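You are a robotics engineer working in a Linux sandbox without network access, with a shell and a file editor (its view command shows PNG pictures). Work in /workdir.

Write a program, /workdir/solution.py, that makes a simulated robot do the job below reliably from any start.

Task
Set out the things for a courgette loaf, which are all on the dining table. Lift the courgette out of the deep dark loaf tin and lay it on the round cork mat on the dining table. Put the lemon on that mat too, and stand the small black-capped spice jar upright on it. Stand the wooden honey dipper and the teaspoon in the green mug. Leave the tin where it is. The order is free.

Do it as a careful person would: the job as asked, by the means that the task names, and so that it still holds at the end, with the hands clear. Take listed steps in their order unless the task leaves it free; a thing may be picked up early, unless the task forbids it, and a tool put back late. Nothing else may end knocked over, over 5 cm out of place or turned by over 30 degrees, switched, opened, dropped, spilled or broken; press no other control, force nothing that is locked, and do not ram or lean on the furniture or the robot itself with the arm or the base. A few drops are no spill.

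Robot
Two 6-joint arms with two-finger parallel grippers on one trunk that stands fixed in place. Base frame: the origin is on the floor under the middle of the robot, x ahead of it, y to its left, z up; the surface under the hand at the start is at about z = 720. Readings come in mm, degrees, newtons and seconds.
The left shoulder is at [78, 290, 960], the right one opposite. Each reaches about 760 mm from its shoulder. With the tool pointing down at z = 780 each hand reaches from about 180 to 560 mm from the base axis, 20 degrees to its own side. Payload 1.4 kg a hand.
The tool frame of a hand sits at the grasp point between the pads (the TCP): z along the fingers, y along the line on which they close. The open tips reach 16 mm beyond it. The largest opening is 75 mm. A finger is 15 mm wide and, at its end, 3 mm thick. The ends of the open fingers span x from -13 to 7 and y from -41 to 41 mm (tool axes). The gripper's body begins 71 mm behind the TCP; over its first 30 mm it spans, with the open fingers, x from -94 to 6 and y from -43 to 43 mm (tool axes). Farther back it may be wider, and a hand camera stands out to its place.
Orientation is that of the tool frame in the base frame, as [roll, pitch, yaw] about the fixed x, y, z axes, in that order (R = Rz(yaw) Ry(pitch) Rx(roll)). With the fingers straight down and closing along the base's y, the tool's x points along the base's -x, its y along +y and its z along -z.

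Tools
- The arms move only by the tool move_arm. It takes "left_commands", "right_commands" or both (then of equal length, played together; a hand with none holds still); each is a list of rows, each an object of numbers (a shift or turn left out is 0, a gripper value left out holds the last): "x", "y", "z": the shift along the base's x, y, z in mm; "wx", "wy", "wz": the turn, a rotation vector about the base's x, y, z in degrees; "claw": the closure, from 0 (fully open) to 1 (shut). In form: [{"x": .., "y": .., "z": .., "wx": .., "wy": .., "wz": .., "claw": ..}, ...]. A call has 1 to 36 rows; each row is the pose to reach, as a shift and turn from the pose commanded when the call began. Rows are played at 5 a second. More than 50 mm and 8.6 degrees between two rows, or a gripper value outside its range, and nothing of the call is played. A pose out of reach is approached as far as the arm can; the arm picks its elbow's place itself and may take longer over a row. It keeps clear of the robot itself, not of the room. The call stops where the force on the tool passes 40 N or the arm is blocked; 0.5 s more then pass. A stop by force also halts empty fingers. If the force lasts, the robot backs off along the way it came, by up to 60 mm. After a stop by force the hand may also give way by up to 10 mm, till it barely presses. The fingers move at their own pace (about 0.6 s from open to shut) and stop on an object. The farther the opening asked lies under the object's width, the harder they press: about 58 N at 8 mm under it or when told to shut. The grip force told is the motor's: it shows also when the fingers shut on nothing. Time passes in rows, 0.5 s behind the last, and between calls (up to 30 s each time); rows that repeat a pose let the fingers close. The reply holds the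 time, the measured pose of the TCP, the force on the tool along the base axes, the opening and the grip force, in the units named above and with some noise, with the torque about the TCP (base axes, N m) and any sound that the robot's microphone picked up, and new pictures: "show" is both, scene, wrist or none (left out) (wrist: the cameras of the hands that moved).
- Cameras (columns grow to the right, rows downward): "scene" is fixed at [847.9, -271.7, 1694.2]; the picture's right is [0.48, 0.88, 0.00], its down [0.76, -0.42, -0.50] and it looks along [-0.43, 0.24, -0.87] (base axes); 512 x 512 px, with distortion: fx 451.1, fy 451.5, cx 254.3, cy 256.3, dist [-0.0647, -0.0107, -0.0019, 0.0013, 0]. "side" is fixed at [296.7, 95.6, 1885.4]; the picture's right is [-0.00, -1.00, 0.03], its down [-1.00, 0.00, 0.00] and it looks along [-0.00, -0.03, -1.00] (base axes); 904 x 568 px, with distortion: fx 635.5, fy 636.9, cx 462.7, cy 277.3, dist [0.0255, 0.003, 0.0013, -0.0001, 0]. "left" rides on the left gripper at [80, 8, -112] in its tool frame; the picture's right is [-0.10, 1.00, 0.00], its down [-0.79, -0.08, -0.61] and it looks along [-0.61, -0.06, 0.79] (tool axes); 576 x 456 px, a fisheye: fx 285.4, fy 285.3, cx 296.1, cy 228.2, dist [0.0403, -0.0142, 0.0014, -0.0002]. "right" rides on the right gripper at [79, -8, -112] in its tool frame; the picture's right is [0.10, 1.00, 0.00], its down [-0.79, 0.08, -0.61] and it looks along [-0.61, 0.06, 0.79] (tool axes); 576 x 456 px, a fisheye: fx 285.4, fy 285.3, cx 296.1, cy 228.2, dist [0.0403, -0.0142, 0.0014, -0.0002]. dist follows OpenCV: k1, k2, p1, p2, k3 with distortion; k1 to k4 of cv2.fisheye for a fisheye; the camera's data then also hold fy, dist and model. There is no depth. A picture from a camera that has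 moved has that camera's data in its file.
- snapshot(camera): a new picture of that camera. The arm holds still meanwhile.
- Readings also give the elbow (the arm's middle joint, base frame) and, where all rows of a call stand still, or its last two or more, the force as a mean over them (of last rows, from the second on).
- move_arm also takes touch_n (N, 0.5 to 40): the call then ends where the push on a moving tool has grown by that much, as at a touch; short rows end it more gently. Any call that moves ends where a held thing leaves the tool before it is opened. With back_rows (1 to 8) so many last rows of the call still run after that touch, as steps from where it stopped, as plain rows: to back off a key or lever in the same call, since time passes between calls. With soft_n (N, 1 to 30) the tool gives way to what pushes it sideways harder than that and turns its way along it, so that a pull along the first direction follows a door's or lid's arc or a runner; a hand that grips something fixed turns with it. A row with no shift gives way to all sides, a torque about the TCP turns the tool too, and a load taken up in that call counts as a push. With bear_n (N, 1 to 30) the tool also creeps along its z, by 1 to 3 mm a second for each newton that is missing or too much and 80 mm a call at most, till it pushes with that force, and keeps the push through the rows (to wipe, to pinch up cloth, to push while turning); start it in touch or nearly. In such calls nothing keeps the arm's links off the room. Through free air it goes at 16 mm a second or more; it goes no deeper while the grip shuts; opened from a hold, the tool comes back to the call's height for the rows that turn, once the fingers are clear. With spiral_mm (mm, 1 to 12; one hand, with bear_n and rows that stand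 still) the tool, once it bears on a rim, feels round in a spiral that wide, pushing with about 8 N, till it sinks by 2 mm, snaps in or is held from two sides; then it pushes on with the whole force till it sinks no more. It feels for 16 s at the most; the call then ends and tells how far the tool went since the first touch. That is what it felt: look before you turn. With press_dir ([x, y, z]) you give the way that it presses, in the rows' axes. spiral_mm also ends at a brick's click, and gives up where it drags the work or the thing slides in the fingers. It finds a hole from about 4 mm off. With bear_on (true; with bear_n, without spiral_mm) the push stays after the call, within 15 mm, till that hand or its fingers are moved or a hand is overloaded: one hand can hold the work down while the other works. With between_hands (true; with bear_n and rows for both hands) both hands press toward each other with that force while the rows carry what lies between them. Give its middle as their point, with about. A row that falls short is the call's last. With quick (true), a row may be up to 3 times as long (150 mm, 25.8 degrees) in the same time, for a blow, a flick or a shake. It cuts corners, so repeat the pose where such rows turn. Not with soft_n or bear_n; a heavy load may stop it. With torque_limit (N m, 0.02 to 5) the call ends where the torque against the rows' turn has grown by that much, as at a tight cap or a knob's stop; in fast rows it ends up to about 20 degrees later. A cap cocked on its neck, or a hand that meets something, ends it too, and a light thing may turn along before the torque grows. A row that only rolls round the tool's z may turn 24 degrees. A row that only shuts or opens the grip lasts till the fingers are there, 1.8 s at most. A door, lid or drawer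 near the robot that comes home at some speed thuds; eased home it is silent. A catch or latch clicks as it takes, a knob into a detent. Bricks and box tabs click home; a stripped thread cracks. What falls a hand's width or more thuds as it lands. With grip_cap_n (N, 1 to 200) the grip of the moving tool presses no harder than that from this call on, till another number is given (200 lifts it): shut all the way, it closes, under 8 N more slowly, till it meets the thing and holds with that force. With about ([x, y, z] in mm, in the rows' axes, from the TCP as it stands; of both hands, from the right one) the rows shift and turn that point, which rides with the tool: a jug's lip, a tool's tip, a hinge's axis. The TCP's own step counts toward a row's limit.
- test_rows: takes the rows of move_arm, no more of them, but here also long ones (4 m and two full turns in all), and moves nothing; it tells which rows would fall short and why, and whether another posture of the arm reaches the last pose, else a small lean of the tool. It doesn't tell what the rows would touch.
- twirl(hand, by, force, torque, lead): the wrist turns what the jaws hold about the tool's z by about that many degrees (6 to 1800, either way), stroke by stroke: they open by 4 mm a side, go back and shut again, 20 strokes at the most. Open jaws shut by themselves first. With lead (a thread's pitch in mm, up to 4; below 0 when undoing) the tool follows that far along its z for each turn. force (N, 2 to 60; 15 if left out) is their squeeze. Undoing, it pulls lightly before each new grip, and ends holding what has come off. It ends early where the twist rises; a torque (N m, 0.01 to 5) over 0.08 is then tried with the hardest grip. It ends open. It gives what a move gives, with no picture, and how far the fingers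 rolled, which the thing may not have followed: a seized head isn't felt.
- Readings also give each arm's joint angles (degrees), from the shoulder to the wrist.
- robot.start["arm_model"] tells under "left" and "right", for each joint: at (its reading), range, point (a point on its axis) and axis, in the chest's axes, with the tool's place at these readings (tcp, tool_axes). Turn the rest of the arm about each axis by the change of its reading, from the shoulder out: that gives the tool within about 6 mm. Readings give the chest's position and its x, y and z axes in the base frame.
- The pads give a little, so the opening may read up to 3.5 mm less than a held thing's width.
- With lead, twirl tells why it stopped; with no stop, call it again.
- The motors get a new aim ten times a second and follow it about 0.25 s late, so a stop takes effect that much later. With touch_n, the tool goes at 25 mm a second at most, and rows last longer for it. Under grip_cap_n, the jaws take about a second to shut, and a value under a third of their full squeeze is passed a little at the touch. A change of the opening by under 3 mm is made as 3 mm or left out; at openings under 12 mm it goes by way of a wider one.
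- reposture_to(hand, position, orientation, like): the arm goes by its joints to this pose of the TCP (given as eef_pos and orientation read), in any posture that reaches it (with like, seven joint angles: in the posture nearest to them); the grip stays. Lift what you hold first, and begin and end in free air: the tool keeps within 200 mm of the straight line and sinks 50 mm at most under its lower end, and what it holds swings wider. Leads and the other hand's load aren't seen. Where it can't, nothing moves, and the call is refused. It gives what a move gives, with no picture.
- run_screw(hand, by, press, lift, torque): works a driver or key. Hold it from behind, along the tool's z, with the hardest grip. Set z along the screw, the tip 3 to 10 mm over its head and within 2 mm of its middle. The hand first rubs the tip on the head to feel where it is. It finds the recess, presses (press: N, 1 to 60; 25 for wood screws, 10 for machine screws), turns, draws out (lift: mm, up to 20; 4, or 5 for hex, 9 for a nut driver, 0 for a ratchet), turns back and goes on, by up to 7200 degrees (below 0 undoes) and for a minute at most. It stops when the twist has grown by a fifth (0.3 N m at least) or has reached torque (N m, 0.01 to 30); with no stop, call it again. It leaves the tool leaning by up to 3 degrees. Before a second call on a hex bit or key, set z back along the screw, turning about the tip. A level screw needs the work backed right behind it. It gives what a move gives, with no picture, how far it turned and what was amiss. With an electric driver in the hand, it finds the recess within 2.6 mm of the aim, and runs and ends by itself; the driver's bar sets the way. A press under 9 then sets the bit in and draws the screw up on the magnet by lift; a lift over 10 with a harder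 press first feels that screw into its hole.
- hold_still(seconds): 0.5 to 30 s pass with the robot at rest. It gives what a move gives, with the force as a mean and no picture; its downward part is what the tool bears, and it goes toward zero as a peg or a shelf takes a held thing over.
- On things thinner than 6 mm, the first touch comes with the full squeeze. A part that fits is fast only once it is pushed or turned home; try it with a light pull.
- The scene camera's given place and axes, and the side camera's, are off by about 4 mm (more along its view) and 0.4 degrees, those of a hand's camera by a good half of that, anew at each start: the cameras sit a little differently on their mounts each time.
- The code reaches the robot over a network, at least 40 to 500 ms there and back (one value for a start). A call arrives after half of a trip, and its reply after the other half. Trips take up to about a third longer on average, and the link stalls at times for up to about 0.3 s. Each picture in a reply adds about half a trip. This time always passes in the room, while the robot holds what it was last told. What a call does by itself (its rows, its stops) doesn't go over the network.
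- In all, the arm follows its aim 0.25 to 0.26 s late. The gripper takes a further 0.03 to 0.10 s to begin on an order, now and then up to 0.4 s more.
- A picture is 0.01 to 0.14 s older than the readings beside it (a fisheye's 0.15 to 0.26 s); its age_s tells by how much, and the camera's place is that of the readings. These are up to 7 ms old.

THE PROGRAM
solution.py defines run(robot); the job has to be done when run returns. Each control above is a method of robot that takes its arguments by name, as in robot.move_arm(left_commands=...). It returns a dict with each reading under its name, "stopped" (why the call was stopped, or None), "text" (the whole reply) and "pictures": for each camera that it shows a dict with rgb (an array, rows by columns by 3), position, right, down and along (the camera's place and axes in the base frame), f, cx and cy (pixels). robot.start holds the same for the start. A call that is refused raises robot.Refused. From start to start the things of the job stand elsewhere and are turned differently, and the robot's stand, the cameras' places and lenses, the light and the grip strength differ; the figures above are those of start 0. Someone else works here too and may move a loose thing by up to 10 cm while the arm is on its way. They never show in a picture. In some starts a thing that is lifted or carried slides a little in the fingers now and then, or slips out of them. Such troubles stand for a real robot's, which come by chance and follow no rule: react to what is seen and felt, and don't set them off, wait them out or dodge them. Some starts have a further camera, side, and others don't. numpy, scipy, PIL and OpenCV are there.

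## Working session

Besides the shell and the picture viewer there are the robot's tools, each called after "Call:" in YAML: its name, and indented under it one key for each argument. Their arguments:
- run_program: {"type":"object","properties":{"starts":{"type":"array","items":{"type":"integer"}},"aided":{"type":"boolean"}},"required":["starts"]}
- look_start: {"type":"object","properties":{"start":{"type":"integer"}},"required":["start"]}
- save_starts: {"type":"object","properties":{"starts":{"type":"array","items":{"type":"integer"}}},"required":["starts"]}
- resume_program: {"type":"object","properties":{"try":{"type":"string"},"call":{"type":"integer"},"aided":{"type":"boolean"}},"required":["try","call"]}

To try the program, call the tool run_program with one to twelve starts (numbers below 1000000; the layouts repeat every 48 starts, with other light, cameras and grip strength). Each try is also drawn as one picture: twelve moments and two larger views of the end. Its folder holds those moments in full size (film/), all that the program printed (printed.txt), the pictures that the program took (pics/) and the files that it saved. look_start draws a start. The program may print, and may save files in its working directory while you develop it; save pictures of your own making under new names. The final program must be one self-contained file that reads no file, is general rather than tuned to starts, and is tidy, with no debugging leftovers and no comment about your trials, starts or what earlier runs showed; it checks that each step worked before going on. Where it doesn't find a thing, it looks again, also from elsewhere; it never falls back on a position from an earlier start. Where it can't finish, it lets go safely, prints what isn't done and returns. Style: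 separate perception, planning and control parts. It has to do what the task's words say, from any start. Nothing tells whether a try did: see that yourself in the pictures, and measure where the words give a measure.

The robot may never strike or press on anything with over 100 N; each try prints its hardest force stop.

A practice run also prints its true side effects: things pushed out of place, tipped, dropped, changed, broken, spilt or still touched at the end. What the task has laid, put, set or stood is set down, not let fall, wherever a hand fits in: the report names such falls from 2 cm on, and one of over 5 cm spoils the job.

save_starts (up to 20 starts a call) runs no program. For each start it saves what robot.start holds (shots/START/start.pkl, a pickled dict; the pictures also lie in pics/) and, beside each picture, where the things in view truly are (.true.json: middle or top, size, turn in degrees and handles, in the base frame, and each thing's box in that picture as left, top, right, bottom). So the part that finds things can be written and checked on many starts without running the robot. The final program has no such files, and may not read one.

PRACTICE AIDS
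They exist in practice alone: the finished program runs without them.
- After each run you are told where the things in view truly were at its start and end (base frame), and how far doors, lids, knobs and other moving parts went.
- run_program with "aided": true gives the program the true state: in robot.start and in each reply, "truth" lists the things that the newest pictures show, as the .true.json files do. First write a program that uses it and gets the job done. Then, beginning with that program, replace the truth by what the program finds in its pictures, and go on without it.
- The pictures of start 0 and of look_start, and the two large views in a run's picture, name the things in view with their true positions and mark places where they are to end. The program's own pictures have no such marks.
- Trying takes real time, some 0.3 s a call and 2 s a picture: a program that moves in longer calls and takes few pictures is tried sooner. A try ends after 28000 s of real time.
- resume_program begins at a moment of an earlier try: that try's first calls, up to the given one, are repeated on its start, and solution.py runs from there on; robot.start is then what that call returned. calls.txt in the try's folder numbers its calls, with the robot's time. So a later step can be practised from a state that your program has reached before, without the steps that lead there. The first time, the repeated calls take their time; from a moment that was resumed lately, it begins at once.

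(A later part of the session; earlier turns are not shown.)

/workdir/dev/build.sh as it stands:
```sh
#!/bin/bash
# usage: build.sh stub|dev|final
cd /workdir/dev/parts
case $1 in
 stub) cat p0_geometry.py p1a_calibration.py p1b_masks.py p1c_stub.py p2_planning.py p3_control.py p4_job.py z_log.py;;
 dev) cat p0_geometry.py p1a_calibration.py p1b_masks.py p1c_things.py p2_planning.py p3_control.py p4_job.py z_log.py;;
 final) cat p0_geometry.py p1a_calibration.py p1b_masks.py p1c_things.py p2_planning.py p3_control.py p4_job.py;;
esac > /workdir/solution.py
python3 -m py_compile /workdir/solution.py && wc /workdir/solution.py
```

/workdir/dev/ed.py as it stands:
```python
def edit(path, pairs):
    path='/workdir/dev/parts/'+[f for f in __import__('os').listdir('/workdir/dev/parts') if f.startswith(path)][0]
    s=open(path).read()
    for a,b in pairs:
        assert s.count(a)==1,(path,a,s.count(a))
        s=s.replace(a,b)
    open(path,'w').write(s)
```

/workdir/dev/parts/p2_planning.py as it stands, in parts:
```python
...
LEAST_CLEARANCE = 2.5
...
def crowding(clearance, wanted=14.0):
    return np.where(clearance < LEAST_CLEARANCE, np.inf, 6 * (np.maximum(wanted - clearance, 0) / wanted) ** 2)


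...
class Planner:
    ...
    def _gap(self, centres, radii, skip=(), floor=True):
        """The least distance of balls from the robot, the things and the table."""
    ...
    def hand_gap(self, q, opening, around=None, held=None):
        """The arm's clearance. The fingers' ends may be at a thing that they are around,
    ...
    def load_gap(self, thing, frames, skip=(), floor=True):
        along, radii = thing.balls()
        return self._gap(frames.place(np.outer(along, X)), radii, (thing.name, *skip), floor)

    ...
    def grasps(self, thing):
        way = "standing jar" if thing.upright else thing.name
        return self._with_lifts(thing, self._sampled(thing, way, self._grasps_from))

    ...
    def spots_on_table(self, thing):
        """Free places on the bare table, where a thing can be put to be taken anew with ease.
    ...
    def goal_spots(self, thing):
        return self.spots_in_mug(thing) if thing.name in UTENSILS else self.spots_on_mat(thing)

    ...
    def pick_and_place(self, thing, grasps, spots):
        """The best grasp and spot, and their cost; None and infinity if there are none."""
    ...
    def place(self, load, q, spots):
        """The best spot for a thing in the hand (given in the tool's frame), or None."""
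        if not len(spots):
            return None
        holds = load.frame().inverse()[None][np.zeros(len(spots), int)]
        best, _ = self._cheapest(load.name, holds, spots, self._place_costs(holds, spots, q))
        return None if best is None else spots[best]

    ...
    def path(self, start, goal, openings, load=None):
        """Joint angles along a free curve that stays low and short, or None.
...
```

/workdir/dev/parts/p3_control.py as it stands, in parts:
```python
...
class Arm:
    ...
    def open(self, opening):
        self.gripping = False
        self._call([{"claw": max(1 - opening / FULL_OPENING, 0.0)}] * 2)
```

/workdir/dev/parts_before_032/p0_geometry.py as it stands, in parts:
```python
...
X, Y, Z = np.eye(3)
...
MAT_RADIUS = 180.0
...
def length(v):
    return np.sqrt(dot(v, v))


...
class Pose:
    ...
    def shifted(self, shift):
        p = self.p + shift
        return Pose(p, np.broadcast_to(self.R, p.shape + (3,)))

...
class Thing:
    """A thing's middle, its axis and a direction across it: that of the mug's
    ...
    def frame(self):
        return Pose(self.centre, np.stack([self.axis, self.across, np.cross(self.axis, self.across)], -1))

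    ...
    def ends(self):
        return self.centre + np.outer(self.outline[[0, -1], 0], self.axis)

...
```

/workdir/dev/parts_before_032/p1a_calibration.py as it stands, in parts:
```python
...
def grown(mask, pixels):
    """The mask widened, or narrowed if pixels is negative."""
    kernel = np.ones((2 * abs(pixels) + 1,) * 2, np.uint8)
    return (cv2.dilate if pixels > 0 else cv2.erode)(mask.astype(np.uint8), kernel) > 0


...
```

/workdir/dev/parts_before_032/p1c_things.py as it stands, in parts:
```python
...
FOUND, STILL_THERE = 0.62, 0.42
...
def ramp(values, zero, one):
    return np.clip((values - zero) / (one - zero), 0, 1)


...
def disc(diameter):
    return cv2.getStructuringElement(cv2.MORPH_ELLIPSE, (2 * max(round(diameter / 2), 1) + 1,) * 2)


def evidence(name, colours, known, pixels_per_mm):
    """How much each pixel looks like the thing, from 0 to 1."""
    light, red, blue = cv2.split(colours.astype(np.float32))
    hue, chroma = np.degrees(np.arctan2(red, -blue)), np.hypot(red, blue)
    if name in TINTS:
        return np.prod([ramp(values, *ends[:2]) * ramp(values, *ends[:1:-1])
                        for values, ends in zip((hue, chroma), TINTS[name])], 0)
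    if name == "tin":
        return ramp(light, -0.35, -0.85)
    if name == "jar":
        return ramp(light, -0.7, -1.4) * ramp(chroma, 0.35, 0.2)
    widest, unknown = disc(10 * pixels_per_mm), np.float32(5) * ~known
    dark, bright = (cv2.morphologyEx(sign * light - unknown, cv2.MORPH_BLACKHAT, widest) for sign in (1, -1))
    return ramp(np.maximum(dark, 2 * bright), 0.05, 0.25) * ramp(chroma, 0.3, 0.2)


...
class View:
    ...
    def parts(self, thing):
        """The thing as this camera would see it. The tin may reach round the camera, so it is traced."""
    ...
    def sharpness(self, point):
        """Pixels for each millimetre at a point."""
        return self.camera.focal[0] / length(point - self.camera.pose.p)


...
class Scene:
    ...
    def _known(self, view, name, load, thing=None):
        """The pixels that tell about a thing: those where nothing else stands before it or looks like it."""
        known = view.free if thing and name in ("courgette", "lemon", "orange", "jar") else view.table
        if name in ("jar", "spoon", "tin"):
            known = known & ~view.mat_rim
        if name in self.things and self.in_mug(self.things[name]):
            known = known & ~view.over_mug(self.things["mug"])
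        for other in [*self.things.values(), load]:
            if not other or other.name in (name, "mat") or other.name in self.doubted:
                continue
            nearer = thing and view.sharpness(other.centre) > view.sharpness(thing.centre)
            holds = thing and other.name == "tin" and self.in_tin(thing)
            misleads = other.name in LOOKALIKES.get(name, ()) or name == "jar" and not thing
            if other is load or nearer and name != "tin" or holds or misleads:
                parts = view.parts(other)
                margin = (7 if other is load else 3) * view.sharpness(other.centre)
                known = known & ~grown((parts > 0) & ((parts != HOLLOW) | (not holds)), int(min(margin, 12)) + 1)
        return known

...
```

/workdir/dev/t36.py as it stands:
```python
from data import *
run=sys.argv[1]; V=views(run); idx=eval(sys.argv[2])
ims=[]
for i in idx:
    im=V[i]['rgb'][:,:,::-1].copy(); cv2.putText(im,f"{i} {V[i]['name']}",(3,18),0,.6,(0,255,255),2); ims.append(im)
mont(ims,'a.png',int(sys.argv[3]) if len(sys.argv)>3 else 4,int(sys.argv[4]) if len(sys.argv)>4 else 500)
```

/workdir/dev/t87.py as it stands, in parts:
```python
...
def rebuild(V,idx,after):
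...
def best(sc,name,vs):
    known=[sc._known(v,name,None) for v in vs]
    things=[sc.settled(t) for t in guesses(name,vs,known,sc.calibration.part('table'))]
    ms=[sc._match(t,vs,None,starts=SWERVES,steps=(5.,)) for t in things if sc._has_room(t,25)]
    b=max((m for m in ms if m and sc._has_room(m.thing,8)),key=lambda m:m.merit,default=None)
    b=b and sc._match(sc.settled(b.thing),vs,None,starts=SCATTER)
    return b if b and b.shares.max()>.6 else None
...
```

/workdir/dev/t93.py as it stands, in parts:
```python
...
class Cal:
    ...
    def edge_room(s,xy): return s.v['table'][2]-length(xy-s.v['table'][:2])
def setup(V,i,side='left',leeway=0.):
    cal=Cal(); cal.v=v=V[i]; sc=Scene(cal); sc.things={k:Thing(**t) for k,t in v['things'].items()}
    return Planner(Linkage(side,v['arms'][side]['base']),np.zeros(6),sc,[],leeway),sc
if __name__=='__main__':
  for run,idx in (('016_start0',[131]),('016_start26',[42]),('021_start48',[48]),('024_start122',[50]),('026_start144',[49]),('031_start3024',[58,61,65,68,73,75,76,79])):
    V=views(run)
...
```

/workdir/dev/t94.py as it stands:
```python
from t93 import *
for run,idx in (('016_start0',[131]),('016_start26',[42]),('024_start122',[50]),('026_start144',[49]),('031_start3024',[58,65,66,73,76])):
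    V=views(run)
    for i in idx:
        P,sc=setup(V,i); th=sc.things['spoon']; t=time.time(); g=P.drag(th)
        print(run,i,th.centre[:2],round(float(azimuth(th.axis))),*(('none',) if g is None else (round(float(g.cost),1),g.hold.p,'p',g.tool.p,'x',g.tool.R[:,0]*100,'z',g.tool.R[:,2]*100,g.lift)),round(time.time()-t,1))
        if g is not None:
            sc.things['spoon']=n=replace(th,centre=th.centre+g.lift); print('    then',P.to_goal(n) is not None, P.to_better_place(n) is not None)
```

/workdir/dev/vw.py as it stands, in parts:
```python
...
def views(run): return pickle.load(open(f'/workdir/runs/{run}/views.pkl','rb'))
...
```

```bash
cd /workdir/dev; cat > t95.py <<'E'
from t93 import *
for run,i in (('026_start144',49),('031_start3024',66),('031_start3024',76)):
    V=views(run); P,sc=setup(V,i); th=sc.things['spoon']; print(th.centre,'table',V[i]['table'],'mat',V[i]['mat'])
    for shift in ([0,-250,0],[0,250,0],[20,-200,0]):
        frames=th.frame().shifted(np.linspace(0,1,11)[:,None]*shift); xy=frames.p[...,:2]
        print(shift); print(np.array([P.load_gap(th,frames,floor=False),sc.edge_room(xy)-45,length(xy-sc.things['mat'].centre[:2])-MAT_RADIUS-55,P._gap(frames.place(-30*X[None])+65*Z,np.array([25.]),('spoon',),floor=False)]))
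E
python3 t95.py; grep -A14 "drag 2" ../runs/026_start144/log.txt ../runs/021_start48/log.txt | cut -c1-190|cut -d/ -f3- | grep -v "miss\|arrived" ; grep "spoon" ../runs/026_start144/log.txt ../runs/021_start48/log.txt | cut -c1-190|cut -d/ -f3- | tail -32
```

```text
[200.3 101.7 726.7] table [681.5   1.7 568.4] mat [ 460.7 -227.5]
[0, -250, 0]
[[-15.2 -15.4 -15.6 -15.8 -15.9  -1.5  22.5  47.3  50.   50.   50. ]
 [ 32.   36.5  39.7  41.6  42.3  41.6  39.7  36.4  32.   26.3  19.4]
 [184.7 165.4 146.8 128.9 111.9  95.9  81.1  67.6  55.7  45.5  37.2]
 [-19.2 -19.2 -19.2 -19.2 -19.2 -19.2 -19.2 -19.2 -19.2 -19.2 -19.2]]
[0, 250, 0]
[[-15.2 -15.1 -14.9 -14.7 -14.6 -14.4   1.7  25.4  50.   50.   50. ]
 [ 32.   26.3  19.4  11.4   2.4  -7.7 -18.8 -30.8 -43.6 -57.2 -71.5]
 [184.7 204.6 225.  245.8 267.  288.5 310.4 332.5 354.8 377.3 400. ]
 [-19.2 -19.2 -19.2 -19.2 -19.2 -19.2 -19.2 -19.2 -19.2 -19.2 -19.2]]
[20, -200, 0]
[[-15.2 -17.4 -18.7 -18.7 -18.7 -18.7  -8.   12.   31.9  50.   50. ]
 [ 32.   37.6  42.5  46.6  49.8  52.3  53.8  54.6  54.4  53.4  51.5]
 [184.7 168.  151.5 135.4 119.7 104.5  89.8  75.7  62.3  49.6  37.9]
 [-19.2 -18.  -16.6 -15.  -13.3 -11.6  -9.8  -7.9  -6.   -4.1  -2.2]]
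[197.4  67.5 726.7] table [681.5   2.8 568.2] mat [ 461.5 -227. ]
[0, -250, 0]
[[ -9.9  -9.9  -9.8  -3.4  19.9  43.9  50.   50.   50.   50.   50. ]
 [ 34.8  37.5  38.9  39.   37.9  35.4  31.7  26.7  20.6  13.3   4.9]
 [160.5 142.3 124.8 108.4  92.9  78.8  66.   54.8  45.5  38.   32.8]
 [-20.  -20.  -20.  -20.  -20.  -20.  -20.  -20.  -20.  -20.  -20. ]]
[0, 250, 0]
[[ -9.9 -10.  -10.1 -10.1 -10.2 -10.2 -10.3 -10.4   4.8  29.7  50. ]
 [ 34.8  30.9  25.7  19.4  11.9   3.3  -6.3 -17.  -28.5 -40.9 -54.2]
 [160.5 179.5 199.  219.1 239.7 260.7 282.  303.6 325.6 347.7 370.1]
 [-20.  -20.  -20.  -20.  -20.  -20.  -20.  -20.  -20.  -20.  -20. ]]
[20, -200, 0]
[[ -9.9 -11.9 -13.8 -15.8  -1.7  17.7  37.6  50.   50.   50.   50. ]
 [ 34.8  39.1  42.5  45.1  46.9  47.8  47.9  47.1  45.5  43.1  39.8]
 [160.5 144.5 128.8 113.7  99.   84.9  71.6  58.9  47.2  36.4  26.7]
 [-20.  -19.4 -18.4 -17.  -15.5 -13.8 -12.1 -10.3  -8.4  -6.5  -4.6]]
[199.4  27.2 726.7] table [681.4   2.6 568. ] mat [ 461.4 -227.2]
[0, -250, 0]
[[-10.8 -10.7 -10.5  13.7  38.6  50.   50.   50.   50.   50.   50. ]
 [ 40.4  41.   40.3  38.4  35.2  30.7  25.   18.1  10.1   1.   -9.1]
 [130.2 113.3  97.3  82.6  69.1  57.3  47.1  38.8  32.6  28.7  27.1]
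 [-19.3 -19.3 -19.3 -19.3 -19.3 -19.3 -19.3 -19.3 -19.3 -19.3 -19.3]]
[0, 250, 0]
[[-10.8 -10.9 -11.  -11.1 -11.2 -11.3 -11.4 -11.4 -11.5  10.2  34.1]
 [ 40.4  38.5  35.3  30.8  25.1  18.3  10.3   1.3  -8.8 -19.8 -31.8]
 [130.2 148.  166.6 185.9 205.7 226.1 246.9 268.  289.5 311.3 333.4]
 [-19.3 -19.3 -19.3 -19.3 -19.3 -19.3 -19.3 -19.3 -19.3 -19.3 -19.3]]
[20, -200, 0]
[[-10.8 -12.7 -14.7  -1.4  18.6  38.6  50.   50.   50.   50.   50. ]
 [ 40.4  43.   44.8  45.7  45.8  45.   43.4  41.   37.8  33.7  28.9]
 [130.2 115.1 100.5  86.5  73.1  60.6  48.9  38.2  28.5  20.1  13.1]
 [-19.3 -18.1 -16.8 -15.2 -13.5 -11.8  -9.9  -8.1  -6.2  -4.3  -2.4]]
026_start144/log.txt:c133 v48 spoon left drag 2.1 [21.2  0.1  9.1] [-98.6  -0.   16.8] [  -0. -250.    0.]
026_start144/log.txt-c135 v49   look left
026_start144/log.txt-c137 v50   look left
026_start144/log.txt-c139 v50   no registration
026_start144/log.txt-c139 v51   look left
026_start144/log.txt-c145 v51   visit right [ 214.3 -128.3  726.7]
026_start144/log.txt-c147 v53   look right scene
026_start144/log.txt-c148 v53 spoon left grasps 477 spots 6912 cost inf
026_start144/log.txt-c148 v53 spoon right grasps 500 spots 6912 cost inf
026_start144/log.txt-c148 v53 spoon left grasps 477 spots 2517 cost 7.3 hold [10.   1.  12.6] axis [-85.3  -0.  -52.1] open 62.0
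026_start144/log.txt-c150 v54   look left
026_start144/log.txt-c154 v55   look left
026_start144/log.txt:c133 v48 spoon right grasps 0 spots 671 cost inf
026_start144/log.txt:c133 v48 spoon left drag 2.1 [21.2  0.1  9.1] [-98.6  -0.   16.8] [  -0. -250.    0.]
026_start144/log.txt:c148 v53 spoon left grasps 477 spots 6912 cost inf
026_start144/log.txt:c148 v53 spoon right grasps 500 spots 6912 cost inf
026_start144/log.txt:c148 v53 spoon left grasps 477 spots 2517 cost 7.3 hold [10.   1.  12.6] axis [-85.3  -0.  -52.1] open 62.0
026_start144/log.txt:c165 v58   load spoon [ 0.1  0.  16.5] [-85.3  -0.  -52.1] width 5.4 z 763.6 785.1
026_start144/log.txt:c167 v60   load spoon [ 0.1  0.  16.5] [-85.3  -0.  -52.1] width 5.4 z 763.3 784.8
026_start144/log.txt:c171 v62   load spoon [ 0.1  0.  16.5] [-85.3  -0.  -52.1] width 5.4 z 760.7 782.2
026_start144/log.txt:c183 v64 spoon left grasps 500 spots 6912 cost 5.1 hold [-34.4  -0.1   8.9] axis [-92.6  -0.   37.8] open 27.8
026_start144/log.txt:c195 v69   load spoon [-28.   -0.   21.9] [-92.6  -0.   37.8] width 6.5 z 765.6 787.0
026_start144/log.txt:c198 v71   load spoon [-28.   -0.   21.9] [-92.6  -0.   37.8] width 6.5 z 834.3 965.5
026_start144/log.txt:c204 v73   load spoon [-28.6   0.9  20.2] [-94.9   3.5  31.2] width 6.5 z 790.3 917.5
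026_start144/log.txt:c211 v75   in mug spoon [ -3.4  54.5 -83.7]
021_start48/log.txt:c143 v47 spoon left grasps 0 spots 6912 cost inf
021_start48/log.txt:c145 v47 spoon right grasps 0 spots 6912 cost inf
021_start48/log.txt:c145 v47 spoon left grasps 0 spots 2503 cost inf
021_start48/log.txt:c145 v47 spoon right grasps 0 spots 671 cost inf
021_start48/log.txt:c145 v47 spoon left drag 1.9 [25.3 -0.1  9.1] [-99.2  -0.   12.6] [  -0. -250.    0.]
021_start48/log.txt:c161 v52 spoon left grasps 500 spots 6912 cost inf
021_start48/log.txt:c161 v52 spoon right grasps 500 spots 6912 cost inf
021_start48/log.txt:c161 v52 spoon left grasps 500 spots 2511 cost 7.8 hold [13.1  1.5 13.2] axis [-87.9  -0.  -47.6] open 54.2
021_start48/log.txt:c181 v57 spoon left grasps 500 spots 6912 cost inf
021_start48/log.txt:c181 v57 spoon right grasps 500 spots 6912 cost inf
021_start48/log.txt:c181 v57 spoon left grasps 500 spots 2510 cost 6.8 hold [ 0.7  1.1 12.3] axis [-86.   -0.  -51.1] open 51.5
021_start48/log.txt:c196 v62   load spoon [-5.2  0.   9.2] [-86.   -0.  -51.1] width 5.9 z 767.6 789.0 | off [-2.8  0.2 -0.5] yaw 10.0 9.5 tilt 7 0.3 [764.0, 782.0]
021_start48/log.txt:c198 v64   load spoon [-5.2  0.   9.2] [-86.   -0.  -51.1] width 5.9 z 767.8 789.3 | off [-2.7  0.7 -0.2] yaw 10.0 9.6 tilt 7 0.2 [764.0, 782.0]
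021_start48/log.txt:c201 v66   load spoon [-5.2  0.   9.2] [-86.   -0.  -51.1] width 5.9 z 760.1 781.6 | off [-4.   1.1 -0.7] yaw 60.0 59.5 tilt 4 0.3 [756.0, 774.0]
021_start48/log.txt:c213 v68 spoon left grasps 500 spots 6912 cost 5.5 hold [-39.    0.7   9.9] axis [-87.9  -0.   47.7] open 35.8
021_start48/log.txt:c227 v73   load spoon [-27.6   0.   25.8] [-87.9  -0.   47.7] width 7.3 z 763.1 784.6 | off [-3.4  1.4  1.7] yaw 57.0 57.3 tilt 1 -0.2 [762.0, 778.0]
021_start48/log.txt:c230 v75   load spoon [-27.6   0.   25.8] [-87.9  -0.   47.7] width 7.3 z 835.3 967.2 | off [-4.6  0.7  2.6] yaw 61.0 60.7 tilt 69 -68.3 [827.0, 964.0]
021_start48/log.txt:c235 v77   load spoon [-27.6   0.   25.8] [-87.9  -0.   47.7] width 7.3 z 789.9 921.7 | off [-4.8  1.7  3. ] yaw 61.0 60.5 tilt 69 -68.3 [781.0, 918.0]
021_start48/log.txt:c242 v79   in mug spoon [ 45.8  34.7 -81.8] [ 0.3  7.  -2.3]
```

```bash
cd /workdir/dev; python3 - <<'E'
from ed import edit
edit('p2',[
('''        above_handle = frames[-1].place(-30 * X[None]) + 65 * Z
        room = self._gap(above_handle, np.array([25.0]), (thing.name,), floor=False)
        return shifts[free], (3 * crowding(room, 50.0) + distance / 150)[free]
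''','''        rooms = [self._gap(frames[-1].place(along * X[None]) + 65 * Z, np.array([25.0]), (thing.name,), floor=False)
                 for along in (-30, -5, 20)]
        return shifts[free], (crowding(np.maximum(rooms, LEAST_CLEARANCE), 50.0).sum(0) + distance / 150)[free]
'''),
])
E
python3 t94.py
```

```text
016_start0 131 [199.9 100. ] -1 2.7 [18.6  0.2  9.1] p [223.5 104.3 735.7] x [-0.4 99.6 -8.6] z [ -2.2  -8.6 -99.6] [  -0. -150.    0.] 3.3
    then False True
016_start26 42 [222.  206.7] -86 3.5 [44.2  0.6  9.2] p [226.1 162.6 735.8] x [ -7.3  98.6 -14.8] z [ -5.5 -15.2 -98.7] [  -0. -250.    0.] 3.1
    then True True
024_start122 50 [220.7 201.6] -83 3.8 [44.7  0.6  9.1] p [226.8 157.2 735.8] x [ -5.2  99.  -13.5] z [ -5.7 -13.7 -98.9] [  -0. -250.    0.] 3.2
    then True True
026_start144 49 [200.3 101.7] 0 2.1 [21.3  0.1  9.1] p [227.3 107.6 735.8] x [ -6.3  97.8 -19.9] z [  0.5 -19.9 -98. ] [  -0. -150.    0.] 2.5
    then False True
031_start3024 58 [202.5 103.2] 1 1.7 [22.1 -0.1  8.9] p [228.8 107.8 735.6] x [-0.8 99.9 -3.5] z [  1.2  -3.5 -99.9] [  -0. -150.    0.] 2.4
    then False True
031_start3024 65 [201.4  67.5] -17 1.6 [23.9 -0.1  9. ] p [228.4  63.8 735.6] x [-1.8 99.9 -4.4] z [  0.9  -4.4 -99.9] [  -0. -150.    0.] 2.7
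    then False True
031_start3024 66 [197.4  67.5] -9 1.4 [26.6 -0.1  9.1] p [228.8  68.2 735.8] x [ -6.5  98.3 -17. ] z [  2.1 -16.9 -98.5] [  -0. -100.    0.] 2.5
    then False True
031_start3024 73 [205.6  25.5] 4 2.5 [26.2  0.4  9.7] p [228.6  29.8 736.3] x [-8.2 98.4 15.7] z [  2.7  15.9 -98.7] [ 34.2 -94.    0. ] 2.9
    then False True
031_start3024 76 [199.4  27.2] 13 1.5 [34.  -0.2  9.1] p [226.8  39.3 735.8] x [ -7.6  98.2 -17.4] z [ -1.  -17.5 -98.4] [  -0. -100.    0.] 2.5
    then False True
```

```bash
cd /workdir/dev; cat > t95.py <<'E'
from t93 import *
V=views('026_start144'); P,sc=setup(V,49); th=sc.things['spoon']; PR=setup(V,49,'right')[0]; PR.scene=sc
for d in (100,125,150,175,200,250,300):
    sc.things['spoon']=n=replace(th,centre=th.centre+[3,-d,0]); out=[]
    for p in (P,PR):
        g=p.grasps(n); r=p.pick_and_place(n,g,p.spots_on_table(n)); r2=p.pick_and_place(n,g,p.goal_spots(n))
        out+=[len(g),round(float(r[2]),1),round(float(r2[2]),1),r[0] and round(float(r[0].hold.p[0])) if 0 else '' ,'|']
    print(d,n.centre[:2],*out)
E
python3 t95.py
```

```text
100 [203.3   1.7] 0 inf inf  | 0 inf inf  |
125 [203.3 -23.3] 128 9.5 inf  | 344 12.6 inf  |
150 [203.3 -48.3] 500 6.3 inf  | 500 9.9 inf  |
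175 [203.3 -73.3] 500 4.5 inf  | 500 9.2 inf  |
200 [203.3 -98.3] 500 5.2 inf  | 500 9.2 inf  |
250 [ 203.3 -148.3] 500 6.9 inf  | 500 9.2 inf  |
300 [ 203.3 -198.3] 500 8.5 inf  | 500 9.4 inf  |
```

```bash
cd /workdir/dev; python3 - <<'E'
from ed import edit
edit('p2',[
('''        rooms = [self._gap(frames[-1].place(along * X[None]) + 65 * Z, np.array([25.0]), (thing.name,), floor=False)
                 for along in (-30, -5, 20)]
        return shifts[free], (crowding(np.maximum(rooms, LEAST_CLEARANCE), 50.0).sum(0) + distance / 150)[free]
''','''        above_handle = frames[-1].place(-30 * X[None]) + 65 * Z
        rooms = margins[0, -1], self._gap(above_handle, np.array([25.0]), (thing.name,), floor=False)
        return shifts[free], (2 * crowding(np.maximum(rooms, LEAST_CLEARANCE), 50.0).sum(0) + distance / 150)[free]
'''),
])
E
python3 t94.py; python3 t36.py 031_start3066 "[24,25,26,27,28,30,41,42,43,56,57,121]" 4 400
```

```text
016_start0 131 [199.9 100. ] -1 2.7 [18.6  0.2  9.1] p [223.5 104.3 735.7] x [-0.4 99.6 -8.6] z [ -2.2  -8.6 -99.6] [  -0. -200.    0.] 3.4
    then False True
016_start26 42 [222.  206.7] -86 3.5 [44.2  0.6  9.2] p [226.1 162.6 735.8] x [ -7.3  98.6 -14.8] z [ -5.5 -15.2 -98.7] [  -0. -300.    0.] 3.5
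    then True True
024_start122 50 [220.7 201.6] -83 3.8 [44.7  0.6  9.1] p [226.8 157.2 735.8] x [ -5.2  99.  -13.5] z [ -5.7 -13.7 -98.9] [  -0. -250.    0.] 3.4
    then True True
026_start144 49 [200.3 101.7] 0 2.1 [21.3  0.1  9.1] p [227.3 107.6 735.8] x [ -6.3  97.8 -19.9] z [  0.5 -19.9 -98. ] [  -0. -200.    0.] 3.0
    then False True
031_start3024 58 [202.5 103.2] 1 1.7 [22.1 -0.1  8.9] p [228.8 107.8 735.6] x [-0.8 99.9 -3.5] z [  1.2  -3.5 -99.9] [  -0. -200.    0.] 2.7
    then False True
031_start3024 65 [201.4  67.5] -17 1.6 [23.9 -0.1  9. ] p [228.4  63.8 735.6] x [-1.8 99.9 -4.4] z [  0.9  -4.4 -99.9] [  -0. -150.    0.] 3.0
    then False True
031_start3024 66 [197.4  67.5] -9 1.4 [26.6 -0.1  9.1] p [228.8  68.2 735.8] x [ -6.5  98.3 -17. ] z [  2.1 -16.9 -98.5] [  -0. -150.    0.] 2.7
    then False True
031_start3024 73 [205.6  25.5] 4 2.5 [26.2  0.4  9.7] p [228.6  29.8 736.3] x [-8.2 98.4 15.7] z [  2.7  15.9 -98.7] [ 34.2 -94.    0. ] 3.2
    then False True
031_start3024 76 [199.4  27.2] 13 1.5 [34.  -0.2  9.1] p [226.8  39.3 735.8] x [ -7.6  98.2 -17.4] z [ -1.  -17.5 -98.4] [  -0. -150.    0.] 2.7
    then False True
```

View /workdir/dev/a.png

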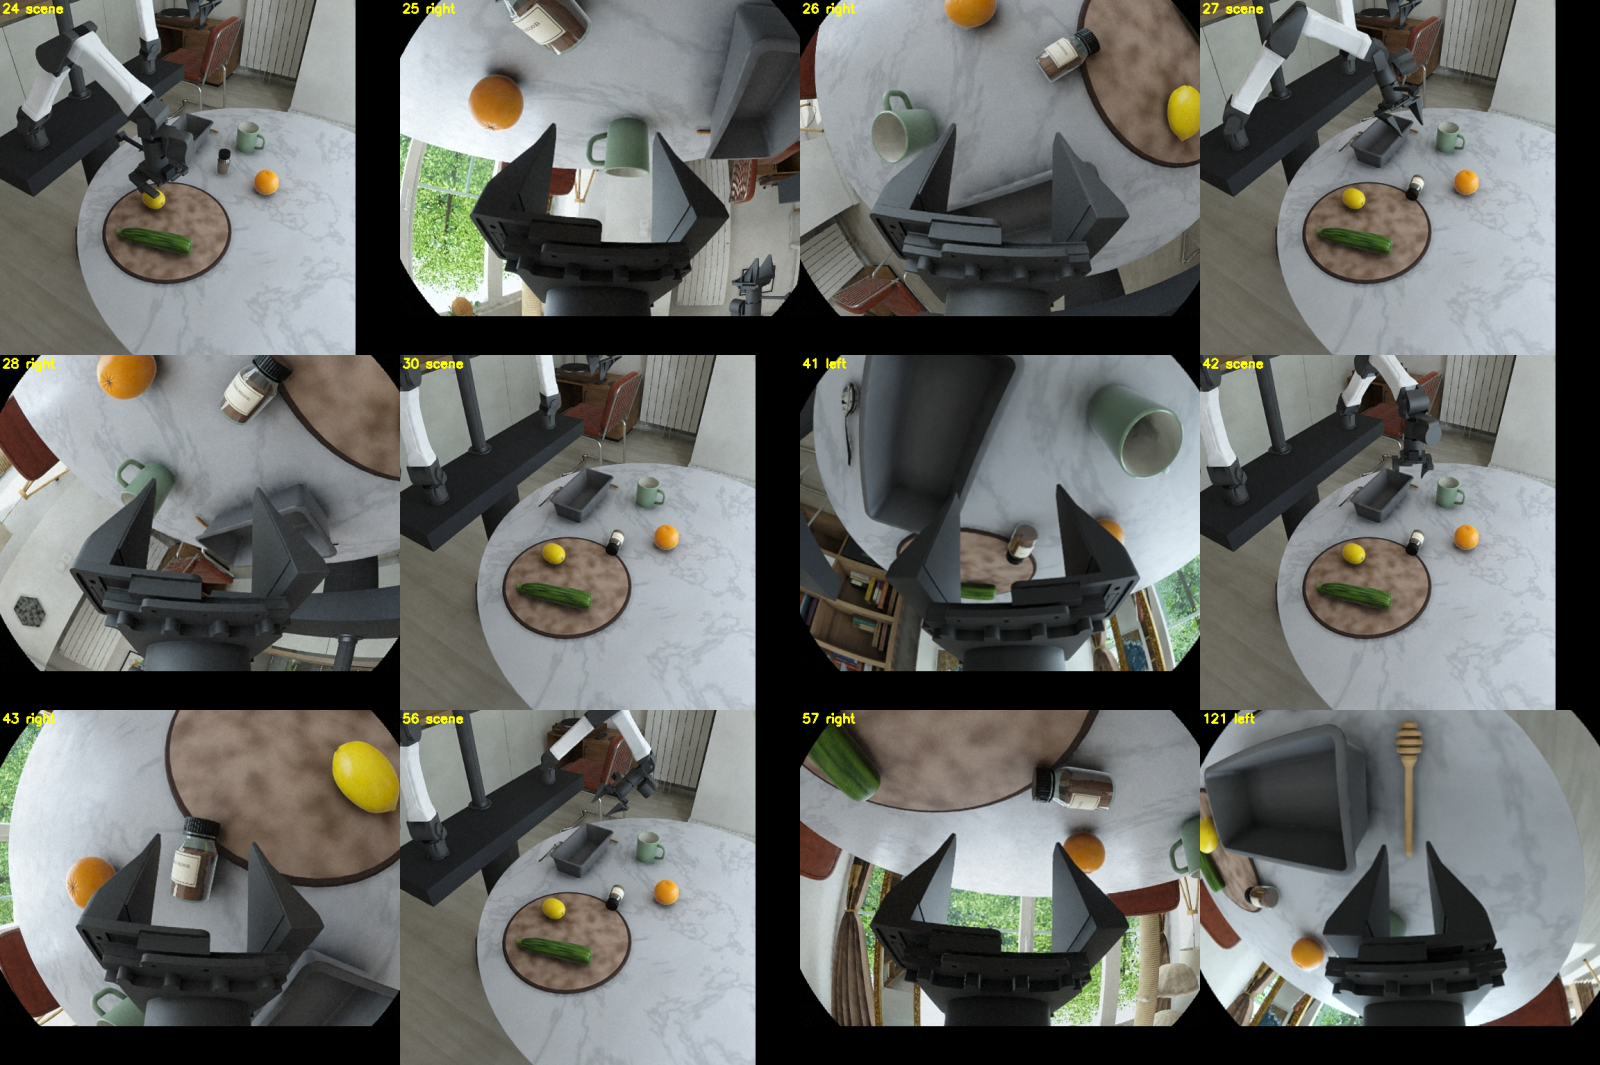

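```bash
cd /workdir/dev; nproc; rm -rf pv0 pv1 pv2; for k in 0 1 2; do cp -r parts pv$k; done
python3 - <<'E'
for d in ('pv1','pv2'):
    f=f'/workdir/dev/{d}/p1c_things.py'; s=open(f).read()
    s=s.replace('if name in ("jar", "spoon", "tin"):','if name in ("spoon", "tin"):')
    if d=='pv2':
        s=s.replace('return ramp(light, -0.7, -1.4) * ramp(chroma, 0.35, 0.2)','return cv2.morphologyEx(ramp(light, -0.7, -1.4) * ramp(chroma, 0.35, 0.2), cv2.MORPH_OPEN, disc(9 * pixels_per_mm))')
    open(f,'w').write(s)
E
cat > t96.py <<'E'
# jar: detection, and phantoms when the real one is hidden
from t87 import *
def one(run):
    V=views(run); out=[]; looks={}
    for i,v in enumerate(V): looks.setdefault(v['look'],[]).append(i)
    toppled=run=='031_start3066'; n=0
    for k,idx in looks.items():
        after=min(idx[-1]+1,len(V)-1)
        if any(a['load'] for a in V[idx[0]]['arms'].values()): continue
        if toppled:
            if not 25<=idx[0]<110: continue
            th=TOPPLED
        else:
            if 'jar' not in V[after]['things'] or 'jar' in V[after]['doubted'] or V[idx[-1]]['name']!='scene' and k>0: continue
            n+=1
            if n%2==0: continue
            th=Thing(**V[after]['things']['jar'])
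        sc,vs=rebuild(V,idx,after)
        if sc is None: continue
        b=best(sc,'jar',vs); good=bool(b) and length(b.thing.ends()-th.ends()).max()<20
        for v in vs:
            m=grown(v.parts(th)>0,int(12*v.sharpness(th.centre))+1); v.free=v.free&~m; v.table=v.table&~m
        p=best(sc,'jar',vs)
        out.append((run,idx[0],b.quality if b else 0.,good,b.thing.centre if b else None,p.quality if p else 0.,p.thing.centre if p else None))
    return out
V=views('031_start3066'); TOPPLED=Thing(**[v['things']['jar'] for v in V if 'jar' in v['things'] and 'jar' not in v['doubted'] and abs(v['things']['jar']['axis'][2])<.1][0]); del V
if __name__=='__main__':
    print(TOPPLED)
    runs=['031_start3066']+[os.path.basename(d) for d in sorted(glob.glob('/workdir/runs/02[2-6]_*'))[::2] if os.path.exists(d+'/views.pkl')]
    with mp.Pool(os.cpu_count()) as p: R=sum(p.map(one,runs,1),[])
    pickle.dump(R,open(f'jar_{sys.argv[1]}.pkl','wb'))
    for label,T in (('toppled',[r for r in R if r[0]==runs[0]]),('others',[r for r in R if r[0]!=runs[0]])):
        print(sys.argv[1],label,len(T),'found',sum(r[2]>FOUND and r[3] for r in T),'median q',np.median([r[2] for r in T if r[3]] or [0]).round(2),'wrong',[(r[0],r[1],round(float(r[2]),2),r[4][:2]) for r in T if r[2]>FOUND and not r[3]])
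        print('   phantoms',[(r[0],r[1],round(float(r[5]),2),r[6][:2]) for r in sorted(T,key=lambda r:-r[5])[:5] if r[5]])
E
(for k in 0 1 2; do python3 t96.py pv$k; done) > o1.txt 2>&1 &
sleep 560; cat o1.txt
```

```text
2
Thing(name='jar', centre=array([ 575.8, -131.7,  748. ]), axis=array([-0.2,  1. ,  0. ]), across=array([-1. , -0.2,  0. ]))
pv0 toppled 48 found 0 median q 0.61 wrong [('031_start3066', 55, 0.76, array([ 592.6, -158.2])), ('031_start3066', 63, 0.64, array([ 548.8, -131.1])), ('031_start3066', 75, 0.76, array([ 589.3, -159.4])), ('031_start3066', 81, 0.77, array([ 593. , -158.3])), ('031_start3066', 83, 1.01, array([569.8, -88.5])), ('031_start3066', 101, 0.82, array([ 593.3, -158.2])), ('031_start3066', 103, 0.86, array([570.3, -87.4]))]
   phantoms [('031_start3066', 86, 0.57, array([ 526.1, -111. ])), ('031_start3066', 53, 0.55, array([583.1, -72.1])), ('031_start3066', 43, 0.52, array([563.3, -65.2])), ('031_start3066', 49, 0.37, array([515.5, -58.2])), ('031_start3066', 89, 0.35, array([577.1, -72.8]))]
pv0 others 103 found 88 median q 1.23 wrong [('024_start120', 43, 0.64, array([ 529.4, -141.3])), ('024_start120', 56, 0.92, array([525.3, -80. ])), ('024_start122', 34, 0.66, array([ 503.3, -131.7])), ('024_start122', 48, 1.11, array([499.6, -33.1]))]
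   phantoms [('026_start144', 18, 0.53, array([305.2, 139.3])), ('022_start100', 0, 0.43, array([387.5, 125.8])), ('025_start134', 0, 0.38, array([ 274.7, -338.9])), ('025_start134', 43, 0.35, array([650.4,  49.9])), ('024_start126', 23, 0.32, array([ 621.5, -192.3]))]
Thing(name='jar', centre=array([ 575.8, -131.7,  748. ]), axis=array([-0.2,  1. ,  0. ]), across=array([-1. , -0.2,  0. ]))
```

```bash
cd /workdir/dev; sleep 570; cat o1.txt | tail -n +6
```

```text
Thing(name='jar', centre=array([ 575.8, -131.7,  748. ]), axis=array([-0.2,  1. ,  0. ]), across=array([-1. , -0.2,  0. ]))
pv1 toppled 48 found 0 median q 0.0 wrong [('031_start3066', 26, 0.67, array([568.7, -91.4])), ('031_start3066', 28, 0.75, array([567.7, -89.9])), ('031_start3066', 30, 0.84, array([568.7, -87.9])), ('031_start3066', 31, 0.86, array([569.2, -91.3])), ('031_start3066', 35, 0.84, array([569. , -88.1])), ('031_start3066', 37, 0.84, array([568.2, -88. ])), ('031_start3066', 39, 0.78, array([568.5, -90.4])), ('031_start3066', 41, 0.66, array([ 546.6, -100.6])), ('031_start3066', 43, 0.85, array([568.6, -90.8])), ('031_start3066', 44, 0.77, array([568.4, -90.4])), ('031_start3066', 46, 0.81, array([569.3, -89.7])), ('031_start3066', 48, 0.81, array([568.8, -87.3])), ('031_start3066', 49, 0.8, array([569. , -90.2])), ('031_start3066', 55, 0.83, array([568.6, -87.9])), ('031_start3066', 57, 0.85, array([569.5, -90.1])), ('031_start3066', 58, 0.78, array([569.1, -89.5])), ('031_start3066', 60, 0.73, array([568.8, -91.9])), ('031_start3066', 67, 0.82, array([569.4, -87.5])), ('031_start3066', 69, 0.85, array([568.7, -87.9])), ('031_start3066', 71, 0.75, array([568.8, -89.8])), ('031_start3066', 73, 0.8, array([569.5, -87.4])), ('031_start3066', 77, 0.85, array([569.2, -87.8])), ('031_start3066',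 79, 0.8, array([569.3, -87.6])), ('031_start3066', 81, 0.76, array([569. , -90.5])), ('031_start3066', 83, 0.93, array([569.3, -89.5])), ('031_start3066', 84, 0.87, array([569.3, -89.9])), ('031_start3066', 86, 0.83, array([569. , -90.4])), ('031_start3066', 89, 0.7, array([569.3, -91.8])), ('031_start3066', 91, 0.8, array([569.4, -88.2])), ('031_start3066', 93, 0.71, array([ 548.6, -107.6])), ('031_start3066', 97, 1.09, array([569.4, -90. ])), ('031_start3066', 99, 0.83, array([568.8, -87.5])), ('031_start3066', 101, 0.81, array([569.5, -87.7])), ('031_start3066', 103, 0.86, array([570.3, -88.8])), ('031_start3066', 104, 0.79, array([568.9, -90.2])), ('031_start3066', 106, 0.79, array([569.2, -89.9])), ('031_start3066', 108, 0.82, array([568.8, -87.5])), ('031_start3066', 109, 0.86, array([569.3, -90.4]))]
   phantoms [('031_start3066', 86, 0.49, array([ 525.8, -111.1])), ('031_start3066', 89, 0.43, array([516.4, -73.4])), ('031_start3066', 60, 0.38, array([515.8, -74.8])), ('031_start3066', 49, 0.36, array([517.2, -55.6])), ('031_start3066', 31, 0.33, array([512.9, -80.3]))]
pv1 others 103 found 97 median q 1.23 wrong []
   phantoms [('024_start118', 23, 0.61, array([ 372.7, -157.1])), ('026_start144', 18, 0.53, array([305.2, 139.3])), ('025_start136', 56, 0.45, array([ 377.1, -111.4])), ('023_start110', 58, 0.41, array([ 422.4, -178.6])), ('025_start130', 23, 0.39, array([ 470.2, -321.1]))]
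Thing(name='jar', centre=array([ 575.8, -131.7,  748. ]), axis=array([-0.2,  1. ,  0. ]), across=array([-1. , -0.2,  0. ]))
pv2 toppled 48 found 1 median q 0.64 wrong [('031_start3066', 26, 0.64, array([568.6, -91.3])), ('031_start3066', 28, 0.71, array([568. , -90.2])), ('031_start3066', 30, 0.85, array([568.3, -87.9])), ('031_start3066', 31, 0.84, array([569.5, -91.3])), ('031_start3066', 33, 0.84, array([568.7, -87.7])), ('031_start3066', 35, 0.85, array([568.2, -87.7])), ('031_start3066', 37, 0.88, array([568.8, -87.2])), ('031_start3066', 39, 0.78, array([568.3, -90.2])), ('031_start3066', 41, 0.84, array([568.5, -87.7])), ('031_start3066', 43, 0.83, array([569.2, -90.7])), ('031_start3066', 44, 0.73, array([568.5, -90.3])), ('031_start3066', 46, 0.78, array([568.9, -89. ])), ('031_start3066', 48, 0.84, array([569.1, -87.5])), ('031_start3066', 49, 0.8, array([569.7, -90.1])), ('031_start3066', 55, 0.85, array([568.7, -87.7])), ('031_start3066', 57, 0.85, array([569.3, -90.4])), ('031_start3066', 58, 0.78, array([569.2, -89.5])), ('031_start3066', 60, 0.72, array([567.9, -91.3])), ('031_start3066', 62, 0.81, array([569. , -87.9])), ('031_start3066', 63, 0.79, array([570. , -88.9])), ('031_start3066', 65, 0.85, array([568.8, -87.7])), ('031_start3066', 67, 0.84, array([569. , -87.6])), ('031_start3066', 69, 0.87, array([568.5, -87.4])), ('031_start3066', 71, 0.75, array([569.6, -89.8])), ('031_start3066', 73, 0.82, array([569.2, -87.4])), ('031_start3066', 75, 0.87, array([569.3, -87.8])), ('031_start3066', 77, 0.88, array([569.1, -88.1])), ('031_start3066', 79, 0.84, array([569.1, -87.8])), ('031_start3066', 81, 0.68, array([ 545.4, -102.3])), ('031_start3066', 83, 0.91, array([569.8, -89.1])), ('031_start3066', 84, 0.88, array([569.5, -90. ])), ('031_start3066', 86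, 0.84, array([568.4, -90.5])), ('031_start3066', 88, 0.86, array([569.4, -87.9])), ('031_start3066', 89, 0.67, array([569.4, -91.7])), ('031_start3066', 91, 0.83, array([569.2, -87.8])), ('031_start3066', 95, 0.87, array([568.8, -87.5])), ('031_start3066', 97, 1.02, array([568.6, -90.1])), ('031_start3066', 99, 0.85, array([569.2, -87.5])), ('031_start3066', 101, 0.85, array([569.5, -87.3])), ('031_start3066', 104, 0.77, array([568.8, -90.2])), ('031_start3066', 108, 0.86, array([569.1, -87.7])), ('031_start3066', 109, 0.85, array([569.7, -89.9]))]
   phantoms [('031_start3066', 49, 0.32, array([501.1, -88.1])), ('031_start3066', 67, 0.27, array([ 555.7, -404.2])), ('031_start3066', 51, 0.27, array([ 555.6, -405.7])), ('031_start3066', 75, 0.27, array([ 557.3, -406.7])), ('031_start3066', 69, 0.27, array([ 557.2, -406.4]))]
pv2 others 103 found 96 median q 1.23 wrong []
   phantoms [('026_start144', 18, 0.48, array([294.9, 154.5])), ('022_start104', 0, 0.47, array([378.9, 220.7])), ('022_start100', 0, 0.43, array([387.5, 125.8])), ('025_start134', 0, 0.42, array([ 362.3, -241.8])), ('023_start110', 54, 0.35, array([529.3, 183.2]))]
```

```bash
cd /workdir/dev; python3 - <<'E'
from ed import edit
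edit('p1c_th',[
('if name in ("jar", "spoon", "tin"):','if name in ("spoon", "tin"):'),
('''        return ramp(light, -0.7, -1.4) * ramp(chroma, 0.35, 0.2)
''','''        black = ramp(light, -0.7, -1.4) * ramp(chroma, 0.35, 0.2)
        return cv2.morphologyEx(black, cv2.MORPH_OPEN, disc(9 * pixels_per_mm))
'''),
])
E
rm -rf pv0 pv1 pv2; ./build.sh dev; cat > t97.py <<'E'
from t93 import *
V=views('031_start3024'); P,sc=setup(V,58)
for q in ([60,-5,95,80,0,0],): print('parked gap',P.hand_gap(np.array(q,float),75.))
E
python3 t97.py; diff -r parts_before_032 parts
```

```text
  2528  14600 127206 /workdir/solution.py
parked gap 50.0
diff -r parts_before_032/p1c_things.py parts/p1c_things.py
102c102,103
<         return ramp(light, -0.7, -1.4) * ramp(chroma, 0.35, 0.2)
---
>         black = ramp(light, -0.7, -1.4) * ramp(chroma, 0.35, 0.2)
>         return cv2.morphologyEx(black, cv2.MORPH_OPEN, disc(9 * pixels_per_mm))
508c509
<         if name in ("jar", "spoon", "tin"):
---
>         if name in ("spoon", "tin"):
diff -r parts_before_032/p2_planning.py parts/p2_planning.py
81,88d80
< def trailed(thing, along, shifts):
<     """The frames of a utensil that is drawn by a place along it, while its far end trails."""
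<     lead = thing.centre + along * thing.axis
<     behind = lead - thing.ends()[int(along < 0)]
<     axes = turn(Z, azimuth(behind + shifts) - azimuth(behind)) @ thing.frame().R
<     return Pose(lead + shifts - along * axes[..., 0], axes)
< 
< 
104a97
>         self.column = Capsule(linkage.base.p - 100 * Z, linkage.base.p + 100 * Z, 55)
123,124c116,117
<         gap = np.minimum(beam_distance(centres), length(centres[..., :2] - self.linkage.base.p[:2]) - 55)
<         for part in self.other_arm:
---
>         gap = beam_distance(centres)
>         for part in (self.column, *self.other_arm):
265c258
<             for shift, cost in zip(*self._slides(thing, presses.hold.p[0, 0])) if len(presses) else ():
---
>             for shift, cost in zip(*self._slides(thing)) if len(presses) else ():
273c266
<     def _slides(self, thing, along):
---
>     def _slides(self, thing):
277c270
<         frames = trailed(thing, along, np.linspace(0, 1, 16)[:, None, None] * shifts)
---
>         frames = thing.frame().shifted(np.linspace(0, 1, 16)[:, None, None] * shifts)
283,285c276,277
<         room = self._gap(above_handle, np.array([25.0]), (thing.name,), floor=False)
<         backwards = np.maximum(-np.sign(along) * heading(direction) @ thing.axis, 0)
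<         return shifts[free], (3 * crowding(room, 50.0) + distance / 150 + 4 * backwards ** 2)[free]
---
>         rooms = margins[0, -1], self._gap(above_handle, np.array([25.0]), (thing.name,), floor=False)
>         return shifts[free], (2 * crowding(np.maximum(rooms, LEAST_CLEARANCE), 50.0).sum(0) + distance / 150)[free]
diff -r parts_before_032/p3_control.py parts/p3_control.py
18a19,22
> class Outdated(Setback):
>     """A plan doesn't fit what has just been seen."""
> 
> 
diff -r parts_before_032/p4_job.py parts/p4_job.py
155c155
<             raise Setback("it isn't where it was")
---
>             raise Outdated("it isn't where it was")
158c158
<             raise Setback("there is no room for the hand")
---
>             raise Outdated("there is no room for the hand")
184c184
<         self.scene.release(Thing.at(name, trailed(thing, grasp.hold.p[0], grasp.lift)))
---
>         self.scene.release(replace(thing, centre=thing.centre + grasp.lift))
320c320,321
<                 self.scene.doubted.add(name)
---
>                 if not isinstance(setback, Outdated):
>                     self.scene.doubted.add(name)
```

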